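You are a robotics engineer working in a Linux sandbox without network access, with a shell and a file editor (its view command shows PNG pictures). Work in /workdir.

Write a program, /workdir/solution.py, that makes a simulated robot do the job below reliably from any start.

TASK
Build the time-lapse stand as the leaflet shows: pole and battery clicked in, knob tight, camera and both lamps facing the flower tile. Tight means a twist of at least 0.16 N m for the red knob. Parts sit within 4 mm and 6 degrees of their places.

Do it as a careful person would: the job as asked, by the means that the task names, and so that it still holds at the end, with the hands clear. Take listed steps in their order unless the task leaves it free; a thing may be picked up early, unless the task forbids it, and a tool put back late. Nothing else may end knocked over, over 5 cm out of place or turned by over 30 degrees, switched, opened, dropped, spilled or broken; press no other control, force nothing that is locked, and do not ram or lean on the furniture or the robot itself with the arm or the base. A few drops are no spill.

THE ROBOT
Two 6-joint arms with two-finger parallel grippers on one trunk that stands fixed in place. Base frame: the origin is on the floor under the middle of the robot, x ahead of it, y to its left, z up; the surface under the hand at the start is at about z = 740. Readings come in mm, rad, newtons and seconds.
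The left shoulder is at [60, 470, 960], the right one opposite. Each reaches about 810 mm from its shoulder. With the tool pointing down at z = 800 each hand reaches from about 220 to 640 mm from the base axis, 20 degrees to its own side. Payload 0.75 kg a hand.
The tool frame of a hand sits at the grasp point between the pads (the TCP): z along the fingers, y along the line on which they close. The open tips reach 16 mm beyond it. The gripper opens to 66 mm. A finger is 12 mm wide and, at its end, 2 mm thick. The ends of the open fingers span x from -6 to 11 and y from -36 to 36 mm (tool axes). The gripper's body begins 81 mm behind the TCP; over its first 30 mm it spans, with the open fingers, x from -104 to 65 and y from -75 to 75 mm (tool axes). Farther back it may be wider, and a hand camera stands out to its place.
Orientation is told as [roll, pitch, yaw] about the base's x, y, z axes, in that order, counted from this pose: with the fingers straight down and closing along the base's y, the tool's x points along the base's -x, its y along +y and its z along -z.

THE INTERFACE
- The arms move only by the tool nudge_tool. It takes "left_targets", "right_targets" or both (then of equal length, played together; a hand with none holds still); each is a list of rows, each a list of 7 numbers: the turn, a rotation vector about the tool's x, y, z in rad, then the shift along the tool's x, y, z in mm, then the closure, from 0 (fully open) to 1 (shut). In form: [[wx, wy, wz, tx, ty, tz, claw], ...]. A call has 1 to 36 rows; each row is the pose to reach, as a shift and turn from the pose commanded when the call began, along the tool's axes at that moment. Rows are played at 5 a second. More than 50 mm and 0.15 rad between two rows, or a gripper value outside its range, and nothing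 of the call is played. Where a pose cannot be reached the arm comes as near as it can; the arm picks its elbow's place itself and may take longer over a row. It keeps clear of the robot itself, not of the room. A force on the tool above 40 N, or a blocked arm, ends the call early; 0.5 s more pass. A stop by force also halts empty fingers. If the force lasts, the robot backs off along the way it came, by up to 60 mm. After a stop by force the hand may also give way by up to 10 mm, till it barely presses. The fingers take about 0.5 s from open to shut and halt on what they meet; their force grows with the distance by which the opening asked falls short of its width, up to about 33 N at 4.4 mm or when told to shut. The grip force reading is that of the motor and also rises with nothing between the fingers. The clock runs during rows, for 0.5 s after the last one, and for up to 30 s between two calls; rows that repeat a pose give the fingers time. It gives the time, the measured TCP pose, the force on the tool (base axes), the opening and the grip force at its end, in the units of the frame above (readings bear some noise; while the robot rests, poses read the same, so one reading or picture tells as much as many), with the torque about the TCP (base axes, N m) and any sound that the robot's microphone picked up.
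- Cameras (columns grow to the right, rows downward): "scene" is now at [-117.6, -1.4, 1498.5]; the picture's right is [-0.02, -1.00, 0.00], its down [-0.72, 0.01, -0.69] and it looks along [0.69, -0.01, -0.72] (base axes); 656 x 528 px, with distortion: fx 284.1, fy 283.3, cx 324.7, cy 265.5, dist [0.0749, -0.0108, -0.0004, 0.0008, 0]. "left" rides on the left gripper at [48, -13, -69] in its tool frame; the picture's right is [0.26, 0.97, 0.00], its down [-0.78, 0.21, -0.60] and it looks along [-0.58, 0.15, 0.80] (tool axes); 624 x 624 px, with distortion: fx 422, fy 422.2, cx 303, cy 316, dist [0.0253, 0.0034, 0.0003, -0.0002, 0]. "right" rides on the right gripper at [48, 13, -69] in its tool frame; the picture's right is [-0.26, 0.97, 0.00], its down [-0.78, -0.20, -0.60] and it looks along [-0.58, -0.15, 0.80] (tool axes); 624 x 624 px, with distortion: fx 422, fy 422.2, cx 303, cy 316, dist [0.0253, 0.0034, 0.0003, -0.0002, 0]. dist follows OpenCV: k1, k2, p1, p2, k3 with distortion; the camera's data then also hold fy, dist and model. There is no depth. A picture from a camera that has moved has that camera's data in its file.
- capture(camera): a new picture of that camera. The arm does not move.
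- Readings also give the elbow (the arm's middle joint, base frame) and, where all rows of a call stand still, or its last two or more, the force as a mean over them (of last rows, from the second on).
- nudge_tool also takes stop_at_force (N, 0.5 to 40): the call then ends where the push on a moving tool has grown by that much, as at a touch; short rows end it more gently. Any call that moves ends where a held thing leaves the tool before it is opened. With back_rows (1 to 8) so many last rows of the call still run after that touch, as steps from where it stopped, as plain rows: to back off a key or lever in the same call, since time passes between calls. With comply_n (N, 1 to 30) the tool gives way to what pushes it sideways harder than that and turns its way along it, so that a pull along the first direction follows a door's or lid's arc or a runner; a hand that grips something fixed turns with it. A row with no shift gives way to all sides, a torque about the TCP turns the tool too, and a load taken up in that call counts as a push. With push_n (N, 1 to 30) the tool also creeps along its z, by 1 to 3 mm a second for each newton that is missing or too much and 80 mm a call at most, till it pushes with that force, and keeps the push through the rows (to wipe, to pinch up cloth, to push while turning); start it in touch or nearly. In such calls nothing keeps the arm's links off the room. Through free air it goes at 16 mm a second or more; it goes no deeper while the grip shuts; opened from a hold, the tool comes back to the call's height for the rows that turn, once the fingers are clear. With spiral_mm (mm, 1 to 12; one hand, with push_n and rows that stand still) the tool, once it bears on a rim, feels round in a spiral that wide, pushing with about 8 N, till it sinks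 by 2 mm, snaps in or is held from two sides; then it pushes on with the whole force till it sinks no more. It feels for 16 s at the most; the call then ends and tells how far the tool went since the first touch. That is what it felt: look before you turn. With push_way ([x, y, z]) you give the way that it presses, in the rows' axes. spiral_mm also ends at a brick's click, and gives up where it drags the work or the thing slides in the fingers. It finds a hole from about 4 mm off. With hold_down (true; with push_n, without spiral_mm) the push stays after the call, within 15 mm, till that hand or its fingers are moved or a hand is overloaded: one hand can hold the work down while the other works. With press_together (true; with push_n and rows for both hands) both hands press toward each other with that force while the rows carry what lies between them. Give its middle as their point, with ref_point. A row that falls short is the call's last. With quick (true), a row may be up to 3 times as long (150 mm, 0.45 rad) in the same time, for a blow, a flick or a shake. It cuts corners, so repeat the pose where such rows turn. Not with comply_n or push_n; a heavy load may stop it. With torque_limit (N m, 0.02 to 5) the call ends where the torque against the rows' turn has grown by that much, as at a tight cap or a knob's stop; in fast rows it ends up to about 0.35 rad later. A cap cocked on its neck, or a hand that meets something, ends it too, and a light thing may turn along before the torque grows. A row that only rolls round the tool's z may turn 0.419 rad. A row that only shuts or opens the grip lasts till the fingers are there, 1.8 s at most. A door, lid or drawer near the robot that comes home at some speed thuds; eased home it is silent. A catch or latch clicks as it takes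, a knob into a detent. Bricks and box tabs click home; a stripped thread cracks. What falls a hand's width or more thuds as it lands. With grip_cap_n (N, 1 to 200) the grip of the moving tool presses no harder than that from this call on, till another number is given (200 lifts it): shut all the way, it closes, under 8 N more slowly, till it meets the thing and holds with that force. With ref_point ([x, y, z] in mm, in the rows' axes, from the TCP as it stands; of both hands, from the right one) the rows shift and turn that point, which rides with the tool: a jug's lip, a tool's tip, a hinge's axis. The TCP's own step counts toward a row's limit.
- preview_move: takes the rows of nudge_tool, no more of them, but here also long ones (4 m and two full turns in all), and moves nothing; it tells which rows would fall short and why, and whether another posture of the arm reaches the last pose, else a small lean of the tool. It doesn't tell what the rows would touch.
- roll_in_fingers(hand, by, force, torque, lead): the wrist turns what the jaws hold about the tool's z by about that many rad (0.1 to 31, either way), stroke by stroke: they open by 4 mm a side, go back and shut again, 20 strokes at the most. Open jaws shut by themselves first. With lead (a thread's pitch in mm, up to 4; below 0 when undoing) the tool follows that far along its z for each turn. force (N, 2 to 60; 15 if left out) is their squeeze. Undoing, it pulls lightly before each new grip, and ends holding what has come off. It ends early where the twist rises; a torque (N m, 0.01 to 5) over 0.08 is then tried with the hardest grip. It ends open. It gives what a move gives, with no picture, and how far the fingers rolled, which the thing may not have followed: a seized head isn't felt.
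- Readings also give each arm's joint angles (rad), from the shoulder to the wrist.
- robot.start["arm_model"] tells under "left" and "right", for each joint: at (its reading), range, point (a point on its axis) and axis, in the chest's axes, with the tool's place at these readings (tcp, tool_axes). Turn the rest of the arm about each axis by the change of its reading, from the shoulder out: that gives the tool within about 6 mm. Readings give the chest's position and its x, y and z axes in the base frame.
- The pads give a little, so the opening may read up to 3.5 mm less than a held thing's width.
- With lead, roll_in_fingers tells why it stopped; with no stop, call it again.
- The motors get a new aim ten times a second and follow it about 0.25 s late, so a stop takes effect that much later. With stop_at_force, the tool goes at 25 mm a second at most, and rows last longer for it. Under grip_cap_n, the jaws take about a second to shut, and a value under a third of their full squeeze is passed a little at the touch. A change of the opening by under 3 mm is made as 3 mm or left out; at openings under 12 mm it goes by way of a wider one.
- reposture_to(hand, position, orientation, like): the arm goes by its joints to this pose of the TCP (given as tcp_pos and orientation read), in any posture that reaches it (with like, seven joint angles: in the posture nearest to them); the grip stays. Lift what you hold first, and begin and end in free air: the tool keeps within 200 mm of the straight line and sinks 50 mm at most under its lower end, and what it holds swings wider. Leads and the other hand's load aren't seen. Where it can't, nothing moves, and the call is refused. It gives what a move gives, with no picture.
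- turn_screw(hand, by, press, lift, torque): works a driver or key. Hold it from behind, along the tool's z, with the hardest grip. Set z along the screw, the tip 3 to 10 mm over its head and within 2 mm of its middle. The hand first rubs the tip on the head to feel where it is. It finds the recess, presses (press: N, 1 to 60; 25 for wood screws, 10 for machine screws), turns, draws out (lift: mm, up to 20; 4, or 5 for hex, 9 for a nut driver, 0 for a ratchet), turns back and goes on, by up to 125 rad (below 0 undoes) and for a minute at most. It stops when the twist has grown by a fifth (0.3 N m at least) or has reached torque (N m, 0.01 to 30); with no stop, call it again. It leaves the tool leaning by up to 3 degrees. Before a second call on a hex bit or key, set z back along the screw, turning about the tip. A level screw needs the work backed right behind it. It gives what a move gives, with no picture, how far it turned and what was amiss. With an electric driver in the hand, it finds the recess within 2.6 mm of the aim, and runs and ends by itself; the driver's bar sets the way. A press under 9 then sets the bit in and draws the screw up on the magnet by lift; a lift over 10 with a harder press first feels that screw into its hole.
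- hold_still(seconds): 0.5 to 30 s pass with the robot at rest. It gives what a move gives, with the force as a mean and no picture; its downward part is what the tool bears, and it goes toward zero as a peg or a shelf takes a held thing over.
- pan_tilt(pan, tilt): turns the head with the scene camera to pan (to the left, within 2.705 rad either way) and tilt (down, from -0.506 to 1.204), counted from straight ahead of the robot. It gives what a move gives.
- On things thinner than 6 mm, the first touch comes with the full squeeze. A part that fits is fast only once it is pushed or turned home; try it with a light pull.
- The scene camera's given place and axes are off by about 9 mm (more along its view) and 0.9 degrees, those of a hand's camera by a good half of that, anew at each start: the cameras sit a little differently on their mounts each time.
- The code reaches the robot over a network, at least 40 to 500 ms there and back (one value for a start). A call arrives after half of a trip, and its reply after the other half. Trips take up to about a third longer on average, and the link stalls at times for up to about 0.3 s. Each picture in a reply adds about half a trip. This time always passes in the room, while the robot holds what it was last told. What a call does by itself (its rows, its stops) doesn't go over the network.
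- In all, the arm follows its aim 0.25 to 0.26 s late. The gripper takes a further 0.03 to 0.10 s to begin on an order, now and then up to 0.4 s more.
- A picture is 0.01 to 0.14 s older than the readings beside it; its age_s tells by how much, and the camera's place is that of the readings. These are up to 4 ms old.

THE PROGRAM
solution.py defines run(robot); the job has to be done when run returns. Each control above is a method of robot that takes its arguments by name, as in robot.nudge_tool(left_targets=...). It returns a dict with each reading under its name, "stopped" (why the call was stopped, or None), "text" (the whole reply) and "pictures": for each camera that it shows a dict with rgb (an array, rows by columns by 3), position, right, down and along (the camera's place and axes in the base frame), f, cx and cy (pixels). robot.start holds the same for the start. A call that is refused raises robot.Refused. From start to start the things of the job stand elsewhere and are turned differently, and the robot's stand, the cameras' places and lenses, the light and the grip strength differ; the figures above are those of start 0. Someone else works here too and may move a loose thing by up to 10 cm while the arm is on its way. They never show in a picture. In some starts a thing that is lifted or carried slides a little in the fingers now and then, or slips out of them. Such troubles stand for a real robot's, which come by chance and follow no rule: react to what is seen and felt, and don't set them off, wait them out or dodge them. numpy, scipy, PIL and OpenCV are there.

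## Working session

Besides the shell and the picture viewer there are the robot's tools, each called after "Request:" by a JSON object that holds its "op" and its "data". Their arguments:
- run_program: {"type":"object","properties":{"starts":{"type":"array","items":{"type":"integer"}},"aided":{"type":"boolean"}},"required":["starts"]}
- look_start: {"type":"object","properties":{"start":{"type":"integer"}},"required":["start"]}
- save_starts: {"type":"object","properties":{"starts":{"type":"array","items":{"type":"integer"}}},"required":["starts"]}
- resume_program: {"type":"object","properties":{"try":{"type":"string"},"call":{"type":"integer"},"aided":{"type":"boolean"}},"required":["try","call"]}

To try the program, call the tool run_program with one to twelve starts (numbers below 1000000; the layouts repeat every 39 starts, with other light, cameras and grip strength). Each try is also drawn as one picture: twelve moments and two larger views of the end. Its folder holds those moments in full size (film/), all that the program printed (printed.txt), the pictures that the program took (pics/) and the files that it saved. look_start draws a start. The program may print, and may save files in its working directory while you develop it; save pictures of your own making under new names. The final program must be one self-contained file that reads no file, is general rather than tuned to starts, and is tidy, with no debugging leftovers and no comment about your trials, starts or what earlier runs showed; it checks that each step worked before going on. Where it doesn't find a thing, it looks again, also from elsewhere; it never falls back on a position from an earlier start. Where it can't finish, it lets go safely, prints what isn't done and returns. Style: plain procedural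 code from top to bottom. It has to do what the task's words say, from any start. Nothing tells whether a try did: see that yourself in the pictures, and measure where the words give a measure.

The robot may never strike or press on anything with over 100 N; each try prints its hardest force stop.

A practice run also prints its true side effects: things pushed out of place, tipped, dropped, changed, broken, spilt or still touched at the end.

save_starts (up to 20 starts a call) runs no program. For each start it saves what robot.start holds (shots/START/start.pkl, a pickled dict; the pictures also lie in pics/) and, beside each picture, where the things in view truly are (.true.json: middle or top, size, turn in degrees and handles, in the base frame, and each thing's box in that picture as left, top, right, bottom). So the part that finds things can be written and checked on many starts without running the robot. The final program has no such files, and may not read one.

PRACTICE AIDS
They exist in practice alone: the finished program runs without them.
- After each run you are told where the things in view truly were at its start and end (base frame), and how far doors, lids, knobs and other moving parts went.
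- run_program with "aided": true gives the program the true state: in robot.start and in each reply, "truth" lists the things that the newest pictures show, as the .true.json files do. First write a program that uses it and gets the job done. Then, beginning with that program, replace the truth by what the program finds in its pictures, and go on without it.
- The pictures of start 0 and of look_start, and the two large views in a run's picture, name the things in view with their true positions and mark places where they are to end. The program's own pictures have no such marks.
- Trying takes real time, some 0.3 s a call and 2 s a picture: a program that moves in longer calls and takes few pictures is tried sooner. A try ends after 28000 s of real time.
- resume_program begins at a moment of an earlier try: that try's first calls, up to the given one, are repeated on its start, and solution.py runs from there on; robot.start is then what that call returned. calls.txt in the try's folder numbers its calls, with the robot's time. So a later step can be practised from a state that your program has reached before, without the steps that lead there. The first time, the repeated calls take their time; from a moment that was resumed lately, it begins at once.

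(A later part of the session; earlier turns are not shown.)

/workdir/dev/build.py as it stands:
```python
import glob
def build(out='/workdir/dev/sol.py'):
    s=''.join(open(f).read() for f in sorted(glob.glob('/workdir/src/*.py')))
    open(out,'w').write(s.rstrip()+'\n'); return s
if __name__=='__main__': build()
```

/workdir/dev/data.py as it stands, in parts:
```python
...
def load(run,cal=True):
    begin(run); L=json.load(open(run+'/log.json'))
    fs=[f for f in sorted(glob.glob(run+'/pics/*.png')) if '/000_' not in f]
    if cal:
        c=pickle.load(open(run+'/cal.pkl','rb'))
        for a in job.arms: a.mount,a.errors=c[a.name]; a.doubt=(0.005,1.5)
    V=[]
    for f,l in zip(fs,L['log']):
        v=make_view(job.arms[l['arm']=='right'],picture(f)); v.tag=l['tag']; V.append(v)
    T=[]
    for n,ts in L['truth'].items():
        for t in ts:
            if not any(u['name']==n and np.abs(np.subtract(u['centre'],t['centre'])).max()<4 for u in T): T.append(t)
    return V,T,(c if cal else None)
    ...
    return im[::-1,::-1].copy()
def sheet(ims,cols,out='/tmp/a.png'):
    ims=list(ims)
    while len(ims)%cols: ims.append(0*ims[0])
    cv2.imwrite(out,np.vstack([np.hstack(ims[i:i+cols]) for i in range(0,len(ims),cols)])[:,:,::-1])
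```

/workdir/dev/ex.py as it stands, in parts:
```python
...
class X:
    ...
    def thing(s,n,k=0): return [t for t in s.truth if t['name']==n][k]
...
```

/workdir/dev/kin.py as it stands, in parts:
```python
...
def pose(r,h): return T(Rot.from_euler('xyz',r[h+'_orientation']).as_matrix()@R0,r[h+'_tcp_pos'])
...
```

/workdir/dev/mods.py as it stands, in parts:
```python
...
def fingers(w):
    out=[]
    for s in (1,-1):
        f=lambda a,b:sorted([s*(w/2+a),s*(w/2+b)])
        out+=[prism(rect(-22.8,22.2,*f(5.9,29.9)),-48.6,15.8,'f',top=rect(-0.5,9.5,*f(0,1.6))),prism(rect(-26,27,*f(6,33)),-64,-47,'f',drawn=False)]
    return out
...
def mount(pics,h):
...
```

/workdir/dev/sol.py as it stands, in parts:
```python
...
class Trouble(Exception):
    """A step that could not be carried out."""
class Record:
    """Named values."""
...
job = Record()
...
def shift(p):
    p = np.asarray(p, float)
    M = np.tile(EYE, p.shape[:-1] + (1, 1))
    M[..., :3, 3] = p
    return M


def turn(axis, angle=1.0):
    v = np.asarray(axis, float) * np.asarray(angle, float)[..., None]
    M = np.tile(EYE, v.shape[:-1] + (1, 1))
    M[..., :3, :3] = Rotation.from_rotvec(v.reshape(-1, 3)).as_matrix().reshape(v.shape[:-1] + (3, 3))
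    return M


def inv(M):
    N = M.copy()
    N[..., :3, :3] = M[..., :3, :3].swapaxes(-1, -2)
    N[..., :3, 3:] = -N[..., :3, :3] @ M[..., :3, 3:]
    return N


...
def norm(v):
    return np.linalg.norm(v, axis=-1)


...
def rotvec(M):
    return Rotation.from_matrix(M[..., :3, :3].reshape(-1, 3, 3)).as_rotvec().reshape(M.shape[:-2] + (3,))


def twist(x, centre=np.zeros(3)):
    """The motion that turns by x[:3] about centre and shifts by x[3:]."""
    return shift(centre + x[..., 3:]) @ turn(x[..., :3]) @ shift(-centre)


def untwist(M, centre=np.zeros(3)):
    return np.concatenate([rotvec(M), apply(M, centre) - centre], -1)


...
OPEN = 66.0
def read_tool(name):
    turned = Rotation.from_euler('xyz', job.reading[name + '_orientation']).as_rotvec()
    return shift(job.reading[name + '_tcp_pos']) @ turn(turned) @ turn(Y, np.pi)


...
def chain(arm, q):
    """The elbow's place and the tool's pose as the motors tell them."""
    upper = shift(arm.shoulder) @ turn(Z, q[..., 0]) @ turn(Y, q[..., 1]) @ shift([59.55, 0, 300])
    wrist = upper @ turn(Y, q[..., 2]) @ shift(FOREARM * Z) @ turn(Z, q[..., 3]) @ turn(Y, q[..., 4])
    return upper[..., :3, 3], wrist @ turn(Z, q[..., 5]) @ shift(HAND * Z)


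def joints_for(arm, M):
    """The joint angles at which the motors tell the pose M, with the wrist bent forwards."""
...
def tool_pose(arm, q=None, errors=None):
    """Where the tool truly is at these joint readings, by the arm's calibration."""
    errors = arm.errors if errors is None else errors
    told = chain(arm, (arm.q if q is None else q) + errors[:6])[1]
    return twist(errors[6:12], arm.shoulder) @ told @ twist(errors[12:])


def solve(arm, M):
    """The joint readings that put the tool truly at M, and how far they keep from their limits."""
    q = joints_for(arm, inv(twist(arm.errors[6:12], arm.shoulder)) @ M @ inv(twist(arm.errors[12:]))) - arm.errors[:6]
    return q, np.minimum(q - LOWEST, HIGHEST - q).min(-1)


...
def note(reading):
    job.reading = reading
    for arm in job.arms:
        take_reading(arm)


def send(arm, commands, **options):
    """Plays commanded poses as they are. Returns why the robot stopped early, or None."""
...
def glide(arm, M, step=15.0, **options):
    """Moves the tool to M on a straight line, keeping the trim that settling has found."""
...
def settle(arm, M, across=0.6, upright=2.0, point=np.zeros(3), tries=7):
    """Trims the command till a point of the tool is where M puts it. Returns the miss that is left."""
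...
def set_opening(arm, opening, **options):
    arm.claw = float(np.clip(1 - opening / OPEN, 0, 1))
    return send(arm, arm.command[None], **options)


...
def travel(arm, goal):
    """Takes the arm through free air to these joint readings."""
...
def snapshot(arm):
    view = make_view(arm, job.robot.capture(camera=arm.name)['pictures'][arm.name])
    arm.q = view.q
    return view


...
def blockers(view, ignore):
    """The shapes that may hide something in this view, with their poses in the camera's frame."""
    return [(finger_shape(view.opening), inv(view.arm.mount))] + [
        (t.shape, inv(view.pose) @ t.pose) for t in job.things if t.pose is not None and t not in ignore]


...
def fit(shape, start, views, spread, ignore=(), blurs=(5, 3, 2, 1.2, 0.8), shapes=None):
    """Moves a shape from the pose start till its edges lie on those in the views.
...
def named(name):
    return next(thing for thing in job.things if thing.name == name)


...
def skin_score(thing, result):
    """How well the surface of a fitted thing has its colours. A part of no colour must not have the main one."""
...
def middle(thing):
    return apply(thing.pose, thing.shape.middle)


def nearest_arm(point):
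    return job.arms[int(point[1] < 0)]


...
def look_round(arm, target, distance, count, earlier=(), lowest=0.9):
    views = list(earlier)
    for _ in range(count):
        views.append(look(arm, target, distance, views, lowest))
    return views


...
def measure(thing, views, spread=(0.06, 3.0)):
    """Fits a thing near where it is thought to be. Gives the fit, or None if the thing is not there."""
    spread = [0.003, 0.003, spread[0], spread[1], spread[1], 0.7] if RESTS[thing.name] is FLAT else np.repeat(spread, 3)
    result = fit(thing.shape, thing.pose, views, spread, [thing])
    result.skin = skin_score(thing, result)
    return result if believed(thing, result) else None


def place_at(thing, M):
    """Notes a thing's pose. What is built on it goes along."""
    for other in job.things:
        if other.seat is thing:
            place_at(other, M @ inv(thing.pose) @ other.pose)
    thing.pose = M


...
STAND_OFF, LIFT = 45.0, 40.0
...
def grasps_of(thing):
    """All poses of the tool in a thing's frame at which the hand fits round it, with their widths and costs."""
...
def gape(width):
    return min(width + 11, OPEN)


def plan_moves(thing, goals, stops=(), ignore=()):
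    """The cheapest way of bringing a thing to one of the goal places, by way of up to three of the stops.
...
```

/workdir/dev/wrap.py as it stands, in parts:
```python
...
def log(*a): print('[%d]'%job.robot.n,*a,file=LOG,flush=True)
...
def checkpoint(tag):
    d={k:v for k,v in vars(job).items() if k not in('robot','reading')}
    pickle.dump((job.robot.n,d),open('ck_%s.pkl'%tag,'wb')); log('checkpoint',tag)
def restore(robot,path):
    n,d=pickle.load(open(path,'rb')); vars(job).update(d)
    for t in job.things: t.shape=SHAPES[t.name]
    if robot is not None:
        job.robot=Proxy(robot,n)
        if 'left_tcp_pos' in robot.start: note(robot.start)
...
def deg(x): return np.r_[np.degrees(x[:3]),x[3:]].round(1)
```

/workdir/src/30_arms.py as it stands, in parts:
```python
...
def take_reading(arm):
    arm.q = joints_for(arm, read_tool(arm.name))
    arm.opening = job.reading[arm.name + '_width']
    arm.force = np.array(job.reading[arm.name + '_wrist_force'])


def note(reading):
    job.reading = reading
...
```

```bash
cd /workdir; cat > src/80_handling.py <<'E'
# ---------------------------------------------------------------- picking up and putting down

def measure_grip(arm, view, spread):
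    """Measures how the held thing sits in the fingers. Tells whether it was found there."""
    fixed = Record(**{**vars(view), 'pose': arm.mount, 'pivot': arm.mount[:3, 3], 'slack': 1e-9 * np.eye(6)})
    result = fit(arm.held.shape, arm.grip, [fixed], spread * np.array([0.02, 0.08, 0.02, 3, 0.7, 3]),
                 shapes=blockers(view, job.things))
    arm.grip_score = result.score
    if result.score > 0.5 and result.amount > 15:
        arm.grip = result.pose
        return True
    return False


def take(arm, thing, index):
    """Closes the fingers on a thing, after a last look at it."""
    grasps = grasps_of(thing)
    G, width = grasps.poses[index], grasps.widths[index]
    set_opening(arm, OPEN)
    travel(arm, solve(arm, thing.pose @ G @ shift(-STAND_OFF * Z))[0])
    result = measure(thing, [snapshot(arm)], (0.04, 2.0))
    if result is None:
        raise Trouble('the %s is not where it was' % thing.name)
    seen = result.parts[0].pose
    place_at(thing, result.pose)
    M = seen @ G
    arm.claw = 1 - gape(width) / OPEN
    settle(arm, M @ shift(-22 * Z), 1.0, 3.0)
    settle(arm, M, 0.8, 1.5)
    grip = inv(tool_pose(arm)) @ seen
    set_opening(arm, 0)
    if not -4.5 < arm.opening - width < 2.5:
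        raise Trouble('the fingers did not close on the %s' % thing.name)
    slide = untwist(grip @ G) * [0, 1, 0, 1, 0, 1]
    arm.held, arm.grip = thing, twist(slide) @ inv(G)
E
cat > solution.py <<'E'
import sys; sys.path.insert(0,'/workdir/dev')
from wrap import *
def state(arm,goal,tag):
    P=tool_pose(arm)@arm.grip
    log(tag,'off',deg(untwist(inv(goal)@P)),'cmd-read',(arm.command[:3,3]-sol.read_tool(arm.name)[:3,3]).round(1),'F',arm.force,'w',arm.opening)
def run(robot):
    restore(robot,'/workdir/runs/015_start0/ck_survey.pkl')
    for t in job.things: t.failures=[]
    b=named('base')
    for name,locs,depth in (('tile',[shift([0,-40,20])@turn(Z,k*np.pi/2) for k in range(4)],4),('pole',[shift([0,65,20])@turn(Z,k*np.pi/2) for k in range(4)],26)):
        t=named(name); arm=nearest_arm(t.pose[:3,3])
        r=measure(t,look_round(arm,middle(t),200,2)); log('measure',r.score,r.skin,deg(untwist(inv(t.pose)@r.pose))); t.pose=r.pose
        c,m=plan_moves(t,[Record(pose=b.pose@l,local=l,cost=0,fussy=lambda T:0) for l in locs]); m=m[0]; arm=m.arm
        take(arm,t,m.grasp); log('taken',arm.opening,deg(untwist(tool_pose(arm)@inv(arm.goal),arm.goal[:3,3])))
        for k in range(2):
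            g=arm.grip; ok=measure_grip(arm,snapshot(arm),1); log('grip',ok,arm.grip_score,deg(untwist(arm.grip@inv(g))))
            if k==0: glide(arm,shift(LIFT*Z)@arm.goal); log('lifted',deg(untwist(tool_pose(arm)@inv(arm.goal),arm.goal[:3,3])),arm.force)
        goal=m.place.pose; foot=arm.grip[:3,3]
        travel(arm,solve(arm,shift((depth+30)*Z)@goal@inv(arm.grip))[0]); state(arm,goal,'hover')
        for h in (10,4):
            n=job.robot.n; settle(arm,shift((depth+h)*Z)@goal@inv(arm.grip),0.4,1.5,arm.grip[:3,3]); state(arm,goal,'settled %d'%(job.robot.n-n))
            v=snapshot(arm); g=arm.grip; ok=measure_grip(arm,v,1); log('grip',ok,arm.grip_score,deg(untwist(arm.grip@inv(g))))
            r=measure(b,[v],(0.02,2)); new=r.parts[0].pose@m.place.local; log('base',r.score,r.amount,deg(untwist(inv(goal)@new))); goal=new
        settle(arm,shift((depth+3)*Z)@goal@inv(arm.grip),0.3,1.5,arm.grip[:3,3]); state(arm,goal,'ready'); checkpoint(name)
        for k in range(8 if name=='tile' else 14):
            s=glide(arm,shift(-(2 if name=='tile' else 3)*Z)@arm.goal); state(arm,goal,'down %d'%k)
            if s: break
        v=snapshot(arm); g=arm.grip; ok=measure_grip(arm,v,1); log('grip',ok,arm.grip_score,deg(untwist(arm.grip@inv(g))))
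        glide(arm,shift(6*Z)@arm.goal); state(arm,goal,'eased')
        set_opening(arm,gape(arm.opening+2)); t.pose=goal; arm.held=None; state(arm,goal,'open')
        glide(arm,arm.goal@shift(-STAND_OFF*Z))
        vs=look_round(arm,middle(t),230,2); r=measure(t,vs); rb=measure(b,vs)
        log('check',r and r.score,r and deg(untwist(inv(rb.pose@m.place.local)@r.pose)),'base moved',deg(untwist(inv(b.pose)@rb.pose))); b.pose=rb.pose
E
python dev/build.py
```

```text
(no output)
```

Request:
{"op": "resume_program", "data": {"try": "015_start0", "call": 63}}

```text
start 0: the program crashed; ended at 185 s after 21 calls; force stops 0; side effects: rig tile is still touched; picture: runs/016_start0/film.png
truly, at the start (base frame, mm): stand base middle [415.0, -11.0, 763.0], turned -89.0 degrees; flower tile middle [305.0, -213.0, 754.0], turned -110.0 degrees; camera boom middle [479.0, -193.0, 765.0], turned -86.0 degrees; counterweight middle [321.0, 266.0, 756.0], turned 87.0 degrees; little camera middle [682.0, -246.0, 758.0], turned 0.0 degrees; little lamp middle [439.0, 257.0, 764.0], turned 67.0 degrees; little lamp middle [440.0, 167.0, 755.0], turned 89.0 degrees; orange battery middle [389.0, 260.0, 759.0], turned -155.0 degrees; square pole middle [490.0, 299.0, 833.0], turned -95.0 degrees; red knob middle [345.0, 175.0, 758.0], turned 26.0 degrees; pole and lamp board middle [416.0, 259.0, 750.0], turned -94.0 degrees; boom and camera board middle [408.0, -265.0, 748.0], turned -90.0 degrees; camera stand leaflet middle [746.0, 109.0, 873.0], turned -108.0 degrees
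truly, at the end (base frame, mm): stand base middle [415.0, -11.0, 763.0], turned -89.0 degrees; flower tile middle [375.0, -11.0, 783.0], turned 91.0 degrees; camera boom middle [479.0, -193.0, 765.0], turned -86.0 degrees; counterweight middle [321.0, 266.0, 756.0], turned 87.0 degrees; little camera middle [682.0, -246.0, 758.0], turned 0.0 degrees; little lamp middle [439.0, 257.0, 764.0], turned 67.0 degrees; little lamp middle [440.0, 167.0, 755.0], turned 89.0 degrees; orange battery middle [389.0, 260.0, 759.0], turned -155.0 degrees; square pole middle [490.0, 299.0, 833.0], turned -95.0 degrees; red knob middle [345.0, 175.0, 758.0], turned 26.0 degrees; boom and camera board middle [408.0, -265.0, 748.0], turned -90.0 degrees; pole and lamp board middle [416.0, 259.0, 750.0], turned -94.0 degrees; camera stand leaflet middle [746.0, 109.0, 873.0], turned -108.0 degrees
Traceback (most recent call last):
  File "solution.py", line 23, in run
    r=measure(b,[v],(0.02,2)); new=r.parts[0].pose@m.place.local; log('base',r.score,r.amount,deg(untwist(inv(goal)@new))); goal=new
                                   ^^^^^^^
AttributeError: 'NoneType' object has no attribute 'parts'
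```

```bash
cd /workdir; r=$(ls -d runs/*|tail -1); echo $r; cut -c1-260 $r/log.txt
```

```text
runs/016_start0
[67] measure 0.8963595168771697 0.5579231296103907 [ 1.1  0.5  0.2 -0.1  0.7  1.3]
[75] taken 54.8 [-0.   0.1  0.4 -0.5 -0.9 -2.2]
[76] grip True 0.9523171290367606 [ 0.1 -0.3  0.2 -0.8  0.1 -0.8]
[77] lifted [-0.3  0.3  0.  -1.1 -1.6 -2.2] [-0.8 -1.  -5.6]
[78] grip True 0.9234738992187244 [-0.2 -0.  -0.   0.  -0.  -0.1]
[79] hover off [ 0.3  0.2  0.1 -0.5  0.5 40.3] cmd-read [-2.1 -0.7 -8.3] F [1.5 1.6 2.3] w 54.8
[83] settled 4 off [ 0.  -0.   0.  -0.   0.1 13.6] cmd-read [-0.1  2.4  1. ] F [ -7.3 -10.4   0.3] w 54.8
[84] grip True 0.9830767152456766 [ 0.3  0.1  0.1 -0.   0.2 -0.1]
```

```bash
cd /workdir; cat > dev/pics.py <<'E'
import sys,glob,cv2,numpy as np
# usage: pics.py run cols size idx...   (hand pictures, turned upright)
r=sorted(glob.glob('/workdir/runs/'+sys.argv[1]+'*'))[-1]; fs=sorted(glob.glob(r+'/pics/*.png')); cols,size=int(sys.argv[2]),int(sys.argv[3])
idx=sys.argv[4:]; sel=[]
for i in idx: sel+=eval('fs[%s]'%i) if ':' in i else [fs[int(i)]]
ims=[]
for f in sel:
    im=cv2.imread(f); im=im if 'scene' in f else im[::-1,::-1]
    im=cv2.resize((255*(im/230.).clip(0,1)**0.7).astype(np.uint8),(size,size),interpolation=cv2.INTER_AREA); cv2.putText(im,f.split('/')[-1][:-4],(3,13),0,.45,(0,255,255)); ims.append(im)
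while len(ims)%cols: ims.append(0*ims[0])
cv2.imwrite('/tmp/a.png',np.vstack([np.hstack(ims[i:i+cols]) for i in range(0,len(ims),cols)]))
E
ls runs/016_start0/pics; python dev/pics.py 016 3 400 -6:
```

```text
084_right.json
084_right.png
086_right.json
086_right.png
090_right.json
090_right.png
097_right.json
097_right.png
099_right.json
099_right.png
106_right.json
106_right.png
```

View /tmp/a.png

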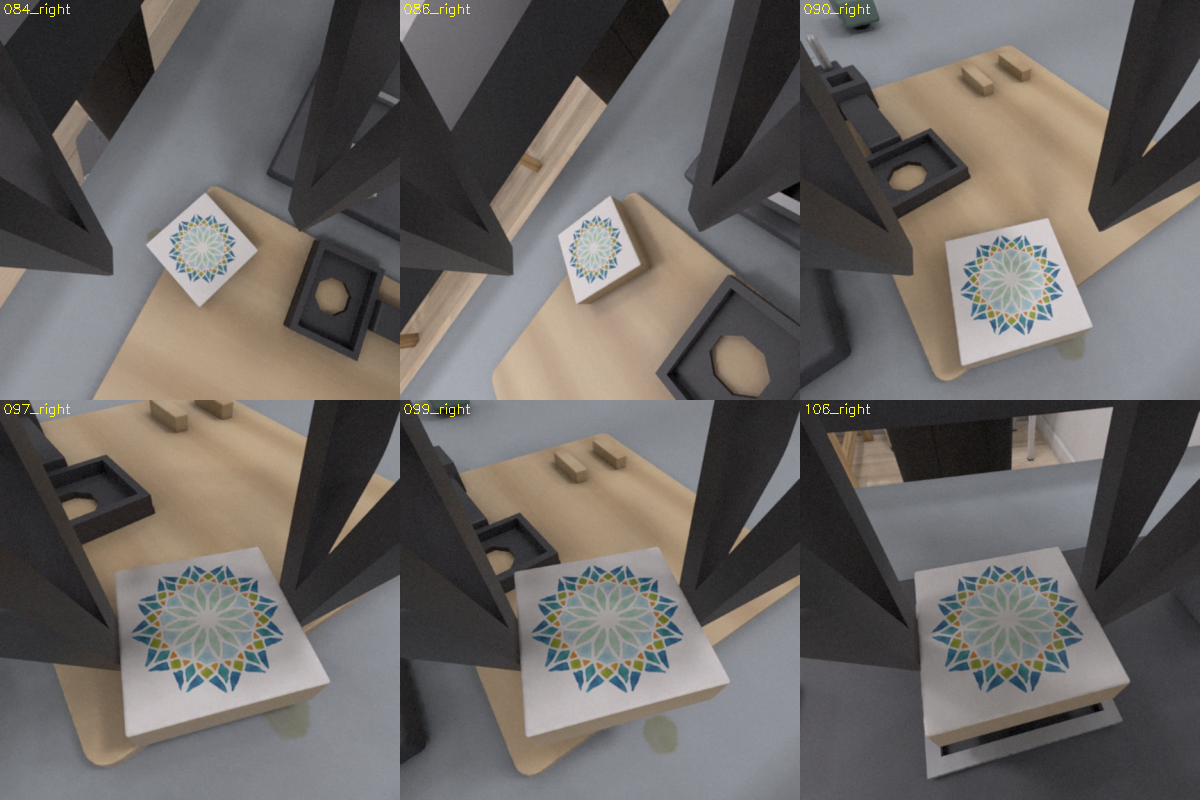

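```bash
cd /workdir; python - <<'E'
s=open('src/30_arms.py').read()
s=s.replace('''    arm.force = np.array(job.reading[arm.name + '_wrist_force'])
''','''    arm.force = np.array(job.reading[arm.name + '_wrist_force'])
    if arm.held is not None:
        arm.held.pose = tool_pose(arm) @ arm.grip
''')
open('src/30_arms.py','w').write(s)
s=open('solution.py').read()
s=s.replace("for h in (10,4):","for h in (30,4):")
s=s.replace("r=measure(b,[v],(0.02,2)); new=r.parts[0].pose@m.place.local; log('base',r.score,r.amount,deg(untwist(inv(goal)@new))); goal=new","r=fit(b.shape,b.pose,[v],[.003,.003,.02,2,2,.7],[b]); new=r.parts[0].pose@m.place.local; log('base',r.score,r.amount,skin_score(b,r),deg(untwist(inv(goal)@new))); goal=new if r.score>.6 else goal")
open('solution.py','w').write(s)
E
python dev/build.py
```

```text
(no output)
```

Request:
{"op": "resume_program", "data": {"try": "015_start0", "call": 63}}

```text
start 0: the program ran to its end; ended at 314 s after 128 calls; force stops 0; side effects: none; picture: runs/017_start0/film.png
truly, at the start (base frame, mm): stand base middle [415.0, -11.0, 763.0], turned -89.0 degrees; flower tile middle [305.0, -213.0, 754.0], turned -110.0 degrees; camera boom middle [479.0, -193.0, 765.0], turned -86.0 degrees; counterweight middle [321.0, 266.0, 756.0], turned 87.0 degrees; little camera middle [682.0, -246.0, 758.0], turned 0.0 degrees; little lamp middle [439.0, 257.0, 764.0], turned 67.0 degrees; little lamp middle [440.0, 167.0, 755.0], turned 89.0 degrees; orange battery middle [389.0, 260.0, 759.0], turned -155.0 degrees; square pole middle [490.0, 299.0, 833.0], turned -95.0 degrees; red knob middle [345.0, 175.0, 758.0], turned 26.0 degrees; pole and lamp board middle [416.0, 259.0, 750.0],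 turned -94.0 degrees; boom and camera board middle [408.0, -265.0, 748.0], turned -90.0 degrees; camera stand leaflet middle [746.0, 109.0, 873.0], turned -108.0 degrees
truly, at the end (base frame, mm): stand base middle [415.0, -11.0, 763.0], turned -89.0 degrees; flower tile middle [374.0, -11.0, 768.0], turned 91.0 degrees; camera boom middle [479.0, -193.0, 765.0], turned -86.0 degrees; counterweight middle [320.0, 266.0, 756.0], turned 88.0 degrees; little camera middle [682.0, -246.0, 758.0], turned 0.0 degrees; little lamp middle [438.0, 257.0, 764.0], turned 67.0 degrees; little lamp middle [440.0, 167.0, 755.0], turned 89.0 degrees; orange battery middle [388.0, 260.0, 759.0], turned -155.0 degrees; square pole middle [397.0, -9.0, 793.0], turned -90.0 degrees; red knob middle [344.0, 175.0, 758.0], turned 26.0 degrees; camera stand leaflet middle [746.0, 109.0, 873.0], turned -108.0 degrees; pole and lamp board middle [416.0, 259.0, 750.0], turned -94.0 degrees; boom and camera board middle [408.0, -265.0, 748.0], turned -90.0 degrees
```

```bash
cd /workdir; r=$(ls -d runs/*|tail -1); echo $r; cut -c1-260 $r/log.txt
```

```text
runs/017_start0
[67] measure 0.8976763607608788 0.5578251457085719 [ 1.   0.5  0.2 -0.1  0.7  1.3]
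[74] taken 54.8 [-0.2 -0.1 -0.   0.  -0.1  0.1]
[75] grip True 0.9544020401905308 [-0.1  0.   0.2  0.4  0.  -0.8]
[76] lifted [-0.4  0.1  0.1 -0.5 -0.5 -2.7] [-1.  -0.7 -5.5]
[77] grip True 0.935383249448559 [-0.2 -0.   0.  -0.  -0.1 -0. ]
[78] hover off [ 0.3  0.5  0.  -0.1  2.1 38.9] cmd-read [-3.7 -0.2 -6.9] F [1.8 2.1 2.9] w 54.8
[86] settled 8 off [-0.   0.2 -0.1 -0.2 -0.6 35.4] cmd-read [ 2.2  0.8 -0.8] F [-3.5 -6.1  0.2] w 54.8
[87] grip True 0.9969770980783144 [ 0.1  0.2  0.  -0.   0.1 -0.1]
[87] base 0.9592365543886436 79.64000000000001 0.8401805857817332 [-0.  -0.   0.1  0.1 -0.2 -0.6]
[95] settled 8 off [ 0.3  0.1 -0.2 -0.5  0.2 10.6] cmd-read [0.3 4.1 7.4] F [-4.3 -6.4 -2.2] w 54.8
[96] grip True 0.9796646176615215 [-0. -0. -0.  0. -0.  0.]
[96] base 0.9902479913447458 52.01999999999999 0.8485875810895648 [-0.1 -0.  -0.  -0.1  0.1  0.2]
[104] ready off [ 0.   0.1  0.1 -0.  -0.2  6.5] cmd-read [2.1 0.9 2.1] F [-0.7 -0.2  0. ] w 54.8
[104] checkpoint tile
[105] down 0 off [ 0.2  0.2  0.1 -0.3  1.2  6.6] cmd-read [ 0.7  0.7 -0.4] F [-0.9 -1.8  1. ] w 54.8
[106] down 1 off [ 0.2  0.3  0.1 -0.3  1.4  5. ] cmd-read [ 0.2  0.4 -1.2] F [-5.3 -7.5  1.7] w 54.8
[107] down 2 off [0.2 0.3 0.1 0.1 1.8 4.5] cmd-read [-0.4  0.4 -3.1] F [-2.4 -4.2  3.1] w 54.8
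[108] down 3 off [0.1 0.2 0.1 0.7 1.6 2. ] cmd-read [-0.5  0.7 -3. ] F [-4.9 -6.6  2.6] w 54.8
[109] down 4 off [ 0.1  0.4 -0.  -0.6  1.5  1.6] cmd-read [-0.6 -0.8 -4.9] F [-3.4 -5.6  3. ] w 54.8
[110] down 5 off [-0.2 -0.   0.1  0.7  0.8 -1.3] cmd-read [-0.1  0.1 -4.3] F [-6.2 -8.7  3. ] w 54.8
[111] down 6 off [-0.2 -0.   0.1  0.5  0.9 -1.3] cmd-read [-0.3 -0.2 -6.4] F [-3.7 -4.4  6.9] w 54.8
[112] down 7 off [-0.   0.1  0.1  0.2  1.1 -1.3] cmd-read [-0.5 -0.5 -8.4] F [-4.9 -4.8  9. ] w 54.8
[113] grip True 0.9099225825187072 [ 0.4 -0.7  0.1 -0.1  0.1  0.1]
[114] eased off [-0.7  0.7  0.   0.1  0.8 -1.2] cmd-read [ 1.8  3.  10.4] F [ 8.8 12.5 -3.3] w 54.8
[115] open off [-0.4  0.4  0.1  1.1  1.9 -0.9] cmd-read [ 0.9  3.9 10.2] F [ 2.   1.9 -3. ] w 65.9
[120] check 0.9715238072094001 [-0.2  0.3 -0.1 -0.6  0.3 -1.2] base moved [-0.   0.   0.   0.1  0.  -0.1]
[124] measure 0.8583212155870044 0.11724496762738758 [-0.7 -0.4  1.3  1.  -1.7 -0.1]
[137] taken 25.2 [ 0.1 -0.1  0.  -0.1  0.6 -1.6]
[138] grip True 0.8238338974266245 [-0.3  0.8 -0.1  1.   0.1 -0.7]
[139] lifted [ 0.4  0.6  0.3  1.   0.4 -6.3] [ 1.1 -0.2 -6.8]
[140] grip True 0.8257951275878527 [-0.2  0.   0.1  0.1  0.1 -0.1]
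[142] hover off [-0.2  0.3 -0.4  1.7 -0.5 53.2] cmd-read [-0.   1.7  3.1] F [-11.4   9.6  -3.2] w 25.2
[150] settled 8 off [ 0.2 -0.1  0.1 -0.3  0.7 55.5] cmd-read [-0.6 -1.1 22.1] F [ 7.3 -7.  -3.5] w 25.2
[151] grip True 0.8480405622426517 [ 0.   0.1 -0.4 -0.1  0.1  0.1]
[151] base 0.8752148070439217 332.22 0.9154818600450548 [-0.  -0.   0.  -0.2  0.2  0.4]
[159] settled 8 off [ 0.3 -0.5  0.1  1.2  1.9 34.3] cmd-read [ 0.7 -0.7  2.9] F [-10.6   9.7  -3.2] w 25.2
[160] grip True 0.8541276313492191 [ 0.1  0.  -0.3  0.   0.   0. ]
[160] base 0.8807777236850234 324.62 0.903276087491064 [-0.  -0.   0.   0.  -0.1 -0.4]
[168] ready off [ 0.3 -0.1 -0.2  0.3  1.  29.4] cmd-read [-0.5 -1.1 17.2] F [-0.1  1.1 -4.6] w 25.2
[168] checkpoint pole
[169] down 0 off [ 0.2 -0.1 -0.   0.4  0.9 28.9] cmd-read [-1.2 -0.4 14.2] F [ 12.2 -10.8   0.4] w 25.2
[170] down 1 off [ 0.2  0.   0.1  0.1  0.9 27.4] cmd-read [-1.2 -0.6 14.2] F [ 12.9 -11.8  -0.2] w 25.2
[171] down 2 off [ 0.1  0.   0.1 -0.2  0.7 24.1] cmd-read [-1.2 -1.  15.1] F [ 13.6 -12.4   0.2] w 25.2
[172] down 3 off [ 0.4 -0.2  0.1  0.7  1.7 24. ] cmd-read [-1.5 -0.8 12. ] F [ 12.7 -12.9   2.2] w 25.2
[173] down 4 off [ 0.5 -0.4  0.1  1.2  1.6 23.9] cmd-read [-1.3 -0.7  8.2] F [ 11.1 -10.6   4. ] w 25.2
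[174] down 5 off [ 0.7 -0.8  0.1  3.2  2.4 24.1] cmd-read [-1.7  0.3  3.3] F [10.  -9.3  6.5] w 25.2
[175] down 6 off [ 0.8 -1.1  0.2  3.9  2.4 24. ] cmd-read [-1.4  0.5 -1.9] F [ 8.5 -6.9  8.6] w 25.2
[176] down 7 off [ 0.9 -1.6  0.5  6.   2.5 23.9] cmd-read [-1.4  1.5 -7.6] F [ 6.7 -6.4 10.3] w 25.2
[177] down 8 off [ 1.  -2.   0.4  8.2  2.8 23.9] cmd-read [ -1.7   3.  -14.1] F [ 4.8 -3.6 13.9] w 25.5
[178] down 9 off [ 1.3 -2.2  0.4 10.5  2.9 23.7] cmd-read [ -1.2   4.7 -17. ] F [ 3.4 -2.4 13.1] w 25.5
[179] down 10 off [ 1.5 -2.6  0.1 11.9  2.7 23.6] cmd-read [ -0.5   5.3 -19.8] F [-1.4  1.4 13.1] w 25.2
[180] down 11 off [ 1.6 -2.8  0.1 13.6  2.7 23.6] cmd-read [ -0.3   6.5 -22.8] F [ 1.6 -3.7 14.9] w 25.5
[181] down 12 off [ 1.8 -3.2  0.1 15.7  2.7 23.5] cmd-read [  0.1   7.8 -25.6] F [-0.1  0.4 16.5] w 25.5
[182] down 13 off [ 1.9 -3.4 -0.  18.1  3.1 23.4] cmd-read [  0.1   9.6 -28.5] F [-1.7  0.6 17.8] w 25.2
[183] grip True 0.5653632583079761 [ 0.1  2.   0.1  2.5 -0.   0.4]
[184] eased off [ 2.1 -4.9 -0.7 22.6  1.9 24.5] cmd-read [ 3.2  7.  -7.8] F [ 3.2 -3.7 11.8] w 25.2
[185] open off [ 1.9 -5.  -0.6 23.1  0.7 24.1] cmd-read [ 4.   7.2 -7.3] F [ 5.7 -6.8  1.6] w 38.5
[191] check None None base moved [-0.1 -0.  -0.  -0.3  0.3 -0. ]
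```

```bash
cd /workdir; cat > solution.py <<'E'
import sys; sys.path.insert(0,'/workdir/dev')
from wrap import *
def state(arm,goal,tag):
    P=tool_pose(arm)@arm.grip
    log(tag,'off',deg(untwist(inv(goal)@P)),'cmd-read',(arm.command[:3,3]-sol.read_tool(arm.name)[:3,3]).round(1),'F',arm.force,'w',arm.opening)
def run(robot):
    restore(robot,'/workdir/runs/017_start0/ck_pole.pkl')
    b=named('base'); t=named('pole'); arm=job.arms[0]
    goal=min([b.pose@shift([0,65,20])@turn(Z,k*np.pi/2) for k in range(4)],key=lambda M:norm(rotvec(inv(M)@t.pose)))
    state(arm,goal,'ready')
    way=(-arm.command[2,:3]).tolist()
    send(arm,np.array([arm.command]*3),push_n=15,spiral_mm=4,push_way=way); state(arm,goal,'spiral'); log(job.reading['text'])
    g=arm.grip; ok=measure_grip(arm,snapshot(arm),1); log('grip',ok,arm.grip_score,deg(untwist(arm.grip@inv(g)))); state(arm,goal,'seen')
    send(arm,np.array([arm.command]*2)); state(arm,goal,'still')
    send(arm,np.array([arm.command]*10),push_n=30,push_way=way); state(arm,goal,'push30')
    g=arm.grip; ok=measure_grip(arm,snapshot(arm),1); log('grip',ok,arm.grip_score,deg(untwist(arm.grip@inv(g)))); state(arm,goal,'seen')
    send(arm,np.array([arm.command]*2)); state(arm,goal,'still')
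    set_opening(arm,40); state(arm,goal,'open')
E
python dev/build.py
```

```text
(no output)
```

Request:
{"op": "resume_program", "data": {"try": "017_start0", "call": 168}}

```text
start 0: the program ran to its end; ended at 313 s after 7 calls; force stops 0; side effects: rig pole is still touched; picture: runs/018_start0/film.png
truly, at the start (base frame, mm): stand base middle [415.0, -11.0, 763.0], turned -89.0 degrees; flower tile middle [305.0, -213.0, 754.0], turned -110.0 degrees; camera boom middle [479.0, -193.0, 765.0], turned -86.0 degrees; counterweight middle [321.0, 266.0, 756.0], turned 87.0 degrees; little camera middle [682.0, -246.0, 758.0], turned 0.0 degrees; little lamp middle [439.0, 257.0, 764.0], turned 67.0 degrees; little lamp middle [440.0, 167.0, 755.0], turned 89.0 degrees; orange battery middle [389.0, 260.0, 759.0], turned -155.0 degrees; square pole middle [490.0, 299.0, 833.0], turned -95.0 degrees; red knob middle [345.0, 175.0, 758.0], turned 26.0 degrees; pole and lamp board middle [416.0, 259.0, 750.0], turned -94.0 degrees; boom and camera board middle [408.0, -265.0, 748.0], turned -90.0 degrees; camera stand leaflet middle [746.0, 109.0, 873.0], turned -108.0 degrees
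truly, at the end (base frame, mm): stand base middle [415.0, -11.0, 763.0], turned -89.0 degrees; flower tile middle [376.0, -11.0, 768.0], turned 91.0 degrees; camera boom middle [479.0, -193.0, 765.0], turned -86.0 degrees; counterweight middle [320.0, 266.0, 756.0], turned 88.0 degrees; little camera middle [682.0, -246.0, 758.0], turned 0.0 degrees; little lamp middle [438.0, 257.0, 764.0], turned 67.0 degrees; little lamp middle [440.0, 167.0, 755.0], turned 89.0 degrees; orange battery middle [388.0, 260.0, 759.0], turned -155.0 degrees; square pole middle [474.0, -10.0, 871.0], turned -92.0 degrees; red knob middle [344.0, 175.0, 758.0], turned 26.0 degrees; camera stand leaflet middle [746.0, 109.0, 873.0], turned -108.0 degrees; pole and lamp board middle [416.0, 259.0, 750.0], turned -94.0 degrees; boom and camera board middle [408.0, -265.0, 748.0], turned -90.0 degrees
```

```bash
cd /workdir; r=$(ls -d runs/*|tail -1); echo $r; cut -c1-560 $r/log.txt; tail -8 $r/calls.txt; head -3 runs/017_start0/calls.txt
```

```text
runs/018_start0
[168] ready off [ 0.5 -0.3 -0.3  1.4  0.7 34. ] cmd-read [ 0.5 -0.1 12.6] F [-0.1  0.7 -3.1] w 25.2
[169]     nudge_tool {'push_n': 15, 'spiral_mm': 4, 'push_way': [-0.4207539281278872, 0.0496214285152425, 0.905816673393165]} | the left tool went since the first touch: [0.1, 0.8, -2.4]
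[169] spiral off [ 1.8 -2.8 -0.8  6.9  4.7 23. ] cmd-read [-0.8 -0.9 23.9] F [ 8.5 -8.7 10.4] w 25.2
[169] time: 305.4
left_tcp_pos: [481.9, -5.7, 916.9]
left_orientation: [-0.068, 0.457, 1.553]
left_wrist_force: [8.5, -8.7, 10.4]
left_mean force: [1.53, -2.23, 8.31]
left_moment: [-0.05, 0.14, -0.05]
left_width: 25.2
left_gripper_force: 33.4
left_joint angles: [0.757, 0.85, 0.0, 0.78, 0.311, 1.161, 2.251]
left_elbow: [252.2, 288.0, 1113.1]
right_tcp_pos: [246.3, -424.1, 1079.3]
right_orientation: [0.009, -0.024, 0.253]
right_wrist_force: [1.3, 0.3, 0.5]
right_mean force: [1.01, 0.24, 0.24]
right_moment: [0.02, 0.03, 0.0]
right_width: 65.9
right_gripper_force: 0.0
right_joint angles: [0.23, -0.567, 0.0, 2.026, 0.009, 1.66, -0.021]
right_elbow: [-48.0, -495.0, 1245.1]
left joints allow a turn about the tool's z of: [5.236, -0.698]
the left tool went since the first touch: [0.1, 0.8, -2.4]
chest position: [-0.3, 0.1, 960.1]
chest axes: [[1.0, 0.0, 0.0002], [0.0, 1.0, 0.0], [-0.0002, 0.0, 1.0]]
head pan, tilt: [-0.016, 0.803]
[170] grip True 0.8408056847382298 [ 0.3 -2.1  0.3  0.9 -0.1 -0.8]
[170] seen off [ 2.3 -0.7 -0.8  2.   6.9 23.9] cmd-read [-0.8 -0.9 23.9] F [ 8.5 -8.7 10.4] w 25.2
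[171] still off [ 2.3 -0.8 -0.9  2.6  5.4 23.7] cmd-read [-0.6 -1.  23.9] F [ 7.6 -8.2  8.6] w 25.2
[172] push30 off [ 4.  -4.1 -0.6 23.6  7.8 22. ] cmd-read [ 0.5 12.1 26.2] F [ 4.7 -7.2 27.7] w 25.5
[173] grip False 0.2903662769754118 [ 0.  0.  0. -0.  0.  0.]
[173] seen off [ 4.  -4.  -0.6 23.   8.7 22.5] cmd-read [ 0.5 12.1 26.2] F [ 4.7 -7.2 27.7] w 25.5
[174] still off [ 4.  -4.1 -0.8 24.   7.2 22.2] cmd-read [ 1.1 12.5 26. ] F [-0.8 -2.6 26.4] w 25.5
[175] open off [  1.3   0.7  -0.3  -6.7   4.2 -27. ] cmd-read [-1.6 -7.3 74.6] F [ 5.1 -3.4  0.8] w 40.3
168 287.2 s nudge_tool
169 305.4 s nudge_tool
170 305.8 s capture
171 307.3 s nudge_tool
172 310.1 s nudge_tool
173 310.4 s capture
174 311.9 s nudge_tool
175 313.1 s nudge_tool
1 2.3 s nudge_tool
2 4.9 s nudge_tool
3 5.3 s capture
```

```bash
cd /workdir; cat > solution.py <<'E'
import sys; sys.path.insert(0,'/workdir/dev')
from wrap import *
def run(robot):
    restore(robot,'/workdir/runs/017_start0/ck_pole.pkl')
    arm=job.arms[0]
    glide(arm,shift(70*Z)@arm.goal)
    qc=joints_for(arm,arm.command)
    for j,steps in ((0,[.5]*7+[-.5]*12),(4,[1]*7+[-1]*11),(3,[1.5]*7+[-1.5]*11),(5,[2]*5+[-2]*8),(1,[3]*18+[1]*8),(2,[2]*10+[-2]*14)):
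        q0=arm.q.copy(); c0=qc.copy(); out=[]; oth=[]
        for s in steps:
            qc[j]+=s*1e-3; send(arm,chain(arm,qc)[1][None]); out.append((arm.q-q0)[j]*1e3); oth.append((arm.q-q0)*1e3)
        log('joint',j,'q-c',((q0-c0)*1e3).round(1)); log(' cmd',np.cumsum(steps).tolist()); log(' got',np.round(out,1).tolist()); log(' others',np.ptp(oth,axis=0).round(1))
E
python dev/build.py
```

```text
(no output)
```

Request:
{"op": "resume_program", "data": {"try": "017_start0", "call": 168}}

```text
start 0: the program crashed; ended at 287 s after 0 calls; force stops 0; side effects: rig pole is still touched; picture: runs/019_start0/film.png
truly, at the start (base frame, mm): stand base middle [415.0, -11.0, 763.0], turned -89.0 degrees; flower tile middle [305.0, -213.0, 754.0], turned -110.0 degrees; camera boom middle [479.0, -193.0, 765.0], turned -86.0 degrees; counterweight middle [321.0, 266.0, 756.0], turned 87.0 degrees; little camera middle [682.0, -246.0, 758.0], turned 0.0 degrees; little lamp middle [439.0, 257.0, 764.0], turned 67.0 degrees; little lamp middle [440.0, 167.0, 755.0], turned 89.0 degrees; orange battery middle [389.0, 260.0, 759.0], turned -155.0 degrees; square pole middle [490.0, 299.0, 833.0], turned -95.0 degrees; red knob middle [345.0, 175.0, 758.0], turned 26.0 degrees; pole and lamp board middle [416.0, 259.0, 750.0], turned -94.0 degrees; boom and camera board middle [408.0, -265.0, 748.0], turned -90.0 degrees; camera stand leaflet middle [746.0, 109.0, 873.0], turned -108.0 degrees
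truly, at the end (base frame, mm): stand base middle [415.0, -11.0, 763.0], turned -89.0 degrees; flower tile middle [376.0, -11.0, 768.0], turned 91.0 degrees; camera boom middle [479.0, -193.0, 765.0], turned -86.0 degrees; counterweight middle [320.0, 266.0, 756.0], turned 88.0 degrees; little camera middle [682.0, -246.0, 758.0], turned 0.0 degrees; little lamp middle [438.0, 257.0, 764.0], turned 67.0 degrees; little lamp middle [440.0, 167.0, 755.0], turned 89.0 degrees; orange battery middle [388.0, 260.0, 759.0], turned -155.0 degrees; square pole middle [482.0, -11.0, 882.0], turned -90.0 degrees; red knob middle [344.0, 175.0, 758.0], turned 26.0 degrees; camera stand leaflet middle [746.0, 109.0, 873.0], turned -108.0 degrees; pole and lamp board middle [416.0, 259.0, 750.0], turned -94.0 degrees; boom and camera board middle [408.0, -265.0, 748.0], turned -90.0 degrees
Traceback (most recent call last):
  File "solution.py", line 6, in run
    glide(arm,shift(70*Z)@arm.goal)
    ~~~~~^^^^^^^^^^^^^^^^^^^^^^^^^^
  File "/workdir/dev/sol.py", line 386, in glide
    raise Trouble('the %s arm cannot follow a straight line there' % arm.name)
sol.Trouble: the left arm cannot follow a straight line there
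```

```bash
cd /workdir; r=$(ls -d runs/*|tail -1); echo $r; cut -c1-560 $r/log.txt
```

```text
runs/019_start0
```

```bash
cd /workdir; sed -i 's/glide(arm,shift(70\*Z)@arm.goal)/glide(arm,shift(25*Z)@arm.goal); glide(arm,shift([-30,30,45])@arm.goal)/' solution.py
```

```text
(no output)
```

Request:
{"op": "resume_program", "data": {"try": "017_start0", "call": 168}}

```text
start 0: the program ran to its end; ended at 412 s after 120 calls; force stops 0; side effects: rig pole is still touched; picture: runs/020_start0/film.png
truly, at the start (base frame, mm): stand base middle [415.0, -11.0, 763.0], turned -89.0 degrees; flower tile middle [305.0, -213.0, 754.0], turned -110.0 degrees; camera boom middle [479.0, -193.0, 765.0], turned -86.0 degrees; counterweight middle [321.0, 266.0, 756.0], turned 87.0 degrees; little camera middle [682.0, -246.0, 758.0], turned 0.0 degrees; little lamp middle [439.0, 257.0, 764.0], turned 67.0 degrees; little lamp middle [440.0, 167.0, 755.0], turned 89.0 degrees; orange battery middle [389.0, 260.0, 759.0], turned -155.0 degrees; square pole middle [490.0, 299.0, 833.0], turned -95.0 degrees; red knob middle [345.0, 175.0, 758.0], turned 26.0 degrees; pole and lamp board middle [416.0, 259.0, 750.0], turned -94.0 degrees; boom and camera board middle [408.0, -265.0, 748.0], turned -90.0 degrees; camera stand leaflet middle [746.0, 109.0, 873.0], turned -108.0 degrees
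truly, at the end (base frame, mm): stand base middle [415.0, -11.0, 763.0], turned -89.0 degrees; flower tile middle [376.0, -11.0, 768.0], turned 91.0 degrees; camera boom middle [479.0, -193.0, 765.0], turned -86.0 degrees; counterweight middle [320.0, 266.0, 756.0], turned 88.0 degrees; little camera middle [682.0, -246.0, 758.0], turned 0.0 degrees; little lamp middle [438.0, 257.0, 764.0], turned 67.0 degrees; little lamp middle [440.0, 167.0, 755.0], turned 89.0 degrees; orange battery middle [388.0, 260.0, 759.0], turned -155.0 degrees; square pole middle [448.0, 20.0, 928.0], turned -90.0 degrees; red knob middle [344.0, 175.0, 758.0], turned 26.0 degrees; pole and lamp board middle [416.0, 259.0, 750.0], turned -94.0 degrees; camera stand leaflet middle [746.0, 109.0, 873.0], turned -108.0 degrees; boom and camera board middle [408.0, -265.0, 748.0], turned -90.0 degrees
```

```bash
cd /workdir; r=$(ls -d runs/*|tail -1); echo $r; cut -c1-560 $r/log.txt
```

```text
runs/020_start0
[189] joint 0 q-c [ -3.   40.5 -28.4  11.2  19.9  -5.4]
[189]  cmd [0.5, 1.0, 1.5, 2.0, 2.5, 3.0, 3.5, 3.0, 2.5, 2.0, 1.5, 1.0, 0.5, 0.0, -0.5, -1.0, -1.5, -2.0, -2.5]
[189]  got [0.0, 0.1, 1.6, 2.1, 2.2, 2.1, 3.4, 3.5, 3.6, 3.1, 3.4, 3.3, 3.3, 3.3, 3.2, 2.8, 2.9, 2.8, 2.6]
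[189]  others [ 3.6 11.  14.8  3.6  9.7  7.1]
[207] joint 4 q-c [ 2.1 27.7 -8.   8.2  7.5  1.4]
[207]  cmd [1, 2, 3, 4, 5, 6, 7, 6, 5, 4, 3, 2, 1, 0, -1, -2, -3, -4]
[207]  got [0.4, -1.1, -0.2, 0.2, 0.9, 1.5, 0.6, -0.8, -1.1, -3.4, -3.6, -3.6, 3.8, 1.0, 1.8, 6.2, 4.4, 5.3]
[207]  others [ 0.9  6.9 17.8  4.3  9.8  2.2]
[225] joint 3 q-c [  1.5  21.4 -15.4   4.   16.8  -0.3]
[225]  cmd [1.5, 3.0, 4.5, 6.0, 7.5, 9.0, 10.5, 9.0, 7.5, 6.0, 4.5, 3.0, 1.5, 0.0, -1.5, -3.0, -4.5, -6.0]
[225]  got [-1.6, -1.5, -1.4, 0.0, 4.5, 4.2, 5.7, 5.7, 4.0, 4.0, 4.1, 4.9, 5.0, 6.9, 5.7, -0.8, -2.5, -2.5]
[225]  others [ 2.1  4.4 20.   9.5 16.2  6. ]
[238] joint 5 q-c [ -0.3  17.1 -15.6   7.6  11.1  -4.7]
[238]  cmd [2, 4, 6, 8, 10, 8, 6, 4, 2, 0, -2, -4, -6]
[238]  got [0.2, 0.2, 8.4, 8.4, 8.5, 11.7, 11.8, 12.1, 11.4, 11.1, 10.9, 2.8, 2.6]
[238]  others [ 0.7  1.9 11.4  2.7 13.4 11.9]
[264] joint 1 q-c [  0.2  17.2 -17.2   4.9  18.2   3.9]
[264]  cmd [3, 6, 9, 12, 15, 18, 21, 24, 27, 30, 33, 36, 39, 42, 45, 48, 51, 54, 55, 56, 57, 58, 59, 60, 61, 62]
[264]  got [0.4, -1.1, -0.9, 0.4, 1.6, 0.7, 4.8, 4.7, 7.5, 16.3, 17.9, 16.7, 19.3, 26.4, 27.2, 29.7, 35.3, 38.2, 37.5, 38.2, 39.2, 39.2, 39.9, 41.8, 42.1, 40.8]
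[264]  others [ 1.4 43.2 22.4  5.3 18.8  3.8]
[288] joint 2 q-c [ 0.7 -4.   4.2 -0.4  1.   6. ]
[288]  cmd [2, 4, 6, 8, 10, 12, 14, 16, 18, 20, 18, 16, 14, 12, 10, 8, 6, 4, 2, 0, -2, -4, -6, -8]
[288]  got [-0.4, -5.5, -6.1, -6.4, -0.3, 8.0, 8.9, 15.0, 16.6, 16.9, 13.5, 12.8, 8.2, 4.3, 4.8, 5.4, 5.6, 4.6, -2.0, 4.9, 0.7, -4.7, -5.5, -7.5]
[288]  others [ 1.4  8.  24.4  3.8 16.8  6.2]
```

```bash
cd /workdir; cat > solution.py <<'E'
import sys; sys.path.insert(0,'/workdir/dev')
from wrap import *
def run(robot):
    restore(robot,'/workdir/runs/017_start0/ck_pole.pkl')
    arm=job.arms[0]
    glide(arm,shift(25*Z)@arm.goal); glide(arm,shift([-70,70,25])@arm.goal)
    C=arm.command
    def series(tag,f,n=8):
        out=[]
        for k in range(n):
            f(k); R=sol.read_tool('left'); out.append(untwist(R@inv(C),C[:3,3])*[1e3,1e3,1e3,1,1,1])
        log(tag); log(np.round(out,1).T)
    series('still',lambda k:send(arm,C[None]))
    series('tiny',lambda k:send(arm,(shift(0.02*(k%2)*X)@C)[None]))
    series('tiny x4',lambda k:send(arm,np.array([shift(0.02*(k%2)*X)@C]*4)))
    series('out and back',lambda k:send(arm,np.array([shift(6*X)@C]*2+[C]*3)))
    series('hold',lambda k:note(job.robot.hold_still(seconds=2)),4)
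    o=Rotation.from_matrix((C@turn(Y,-np.pi))[:3,:3]).as_euler('xyz')
    series('repost',lambda k:note(job.robot.reposture_to(hand='left',position=(C[:3,3]+[0.02*k,0,0]).tolist(),orientation=o.tolist())),6)
    log(job.reading['left_joint angles'],arm.q.round(3).tolist())
E
python dev/build.py
```

```text
(no output)
```

Request:
{"op": "resume_program", "data": {"try": "017_start0", "call": 168}}

```text
start 0: the program ran to its end; ended at 352 s after 44 calls; force stops 0; side effects: rig pole is still touched; picture: runs/021_start0/film.png
truly, at the start (base frame, mm): stand base middle [415.0, -11.0, 763.0], turned -89.0 degrees; flower tile middle [305.0, -213.0, 754.0], turned -110.0 degrees; camera boom middle [479.0, -193.0, 765.0], turned -86.0 degrees; counterweight middle [321.0, 266.0, 756.0], turned 87.0 degrees; little camera middle [682.0, -246.0, 758.0], turned 0.0 degrees; little lamp middle [439.0, 257.0, 764.0], turned 67.0 degrees; little lamp middle [440.0, 167.0, 755.0], turned 89.0 degrees; orange battery middle [389.0, 260.0, 759.0], turned -155.0 degrees; square pole middle [490.0, 299.0, 833.0], turned -95.0 degrees; red knob middle [345.0, 175.0, 758.0], turned 26.0 degrees; pole and lamp board middle [416.0, 259.0, 750.0], turned -94.0 degrees; boom and camera board middle [408.0, -265.0, 748.0], turned -90.0 degrees; camera stand leaflet middle [746.0, 109.0, 873.0], turned -108.0 degrees
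truly, at the end (base frame, mm): stand base middle [415.0, -11.0, 763.0], turned -89.0 degrees; flower tile middle [376.0, -11.0, 768.0], turned 91.0 degrees; camera boom middle [479.0, -193.0, 765.0], turned -86.0 degrees; counterweight middle [320.0, 266.0, 756.0], turned 88.0 degrees; little camera middle [682.0, -246.0, 758.0], turned 0.0 degrees; little lamp middle [438.0, 257.0, 764.0], turned 67.0 degrees; little lamp middle [440.0, 167.0, 755.0], turned 89.0 degrees; orange battery middle [388.0, 260.0, 759.0], turned -155.0 degrees; square pole middle [410.0, 64.0, 935.0], turned -89.0 degrees; red knob middle [344.0, 175.0, 758.0], turned 26.0 degrees; pole and lamp board middle [416.0, 259.0, 750.0], turned -94.0 degrees; camera stand leaflet middle [746.0, 109.0, 873.0], turned -108.0 degrees; boom and camera board middle [408.0, -265.0, 748.0], turned -90.0 degrees
```

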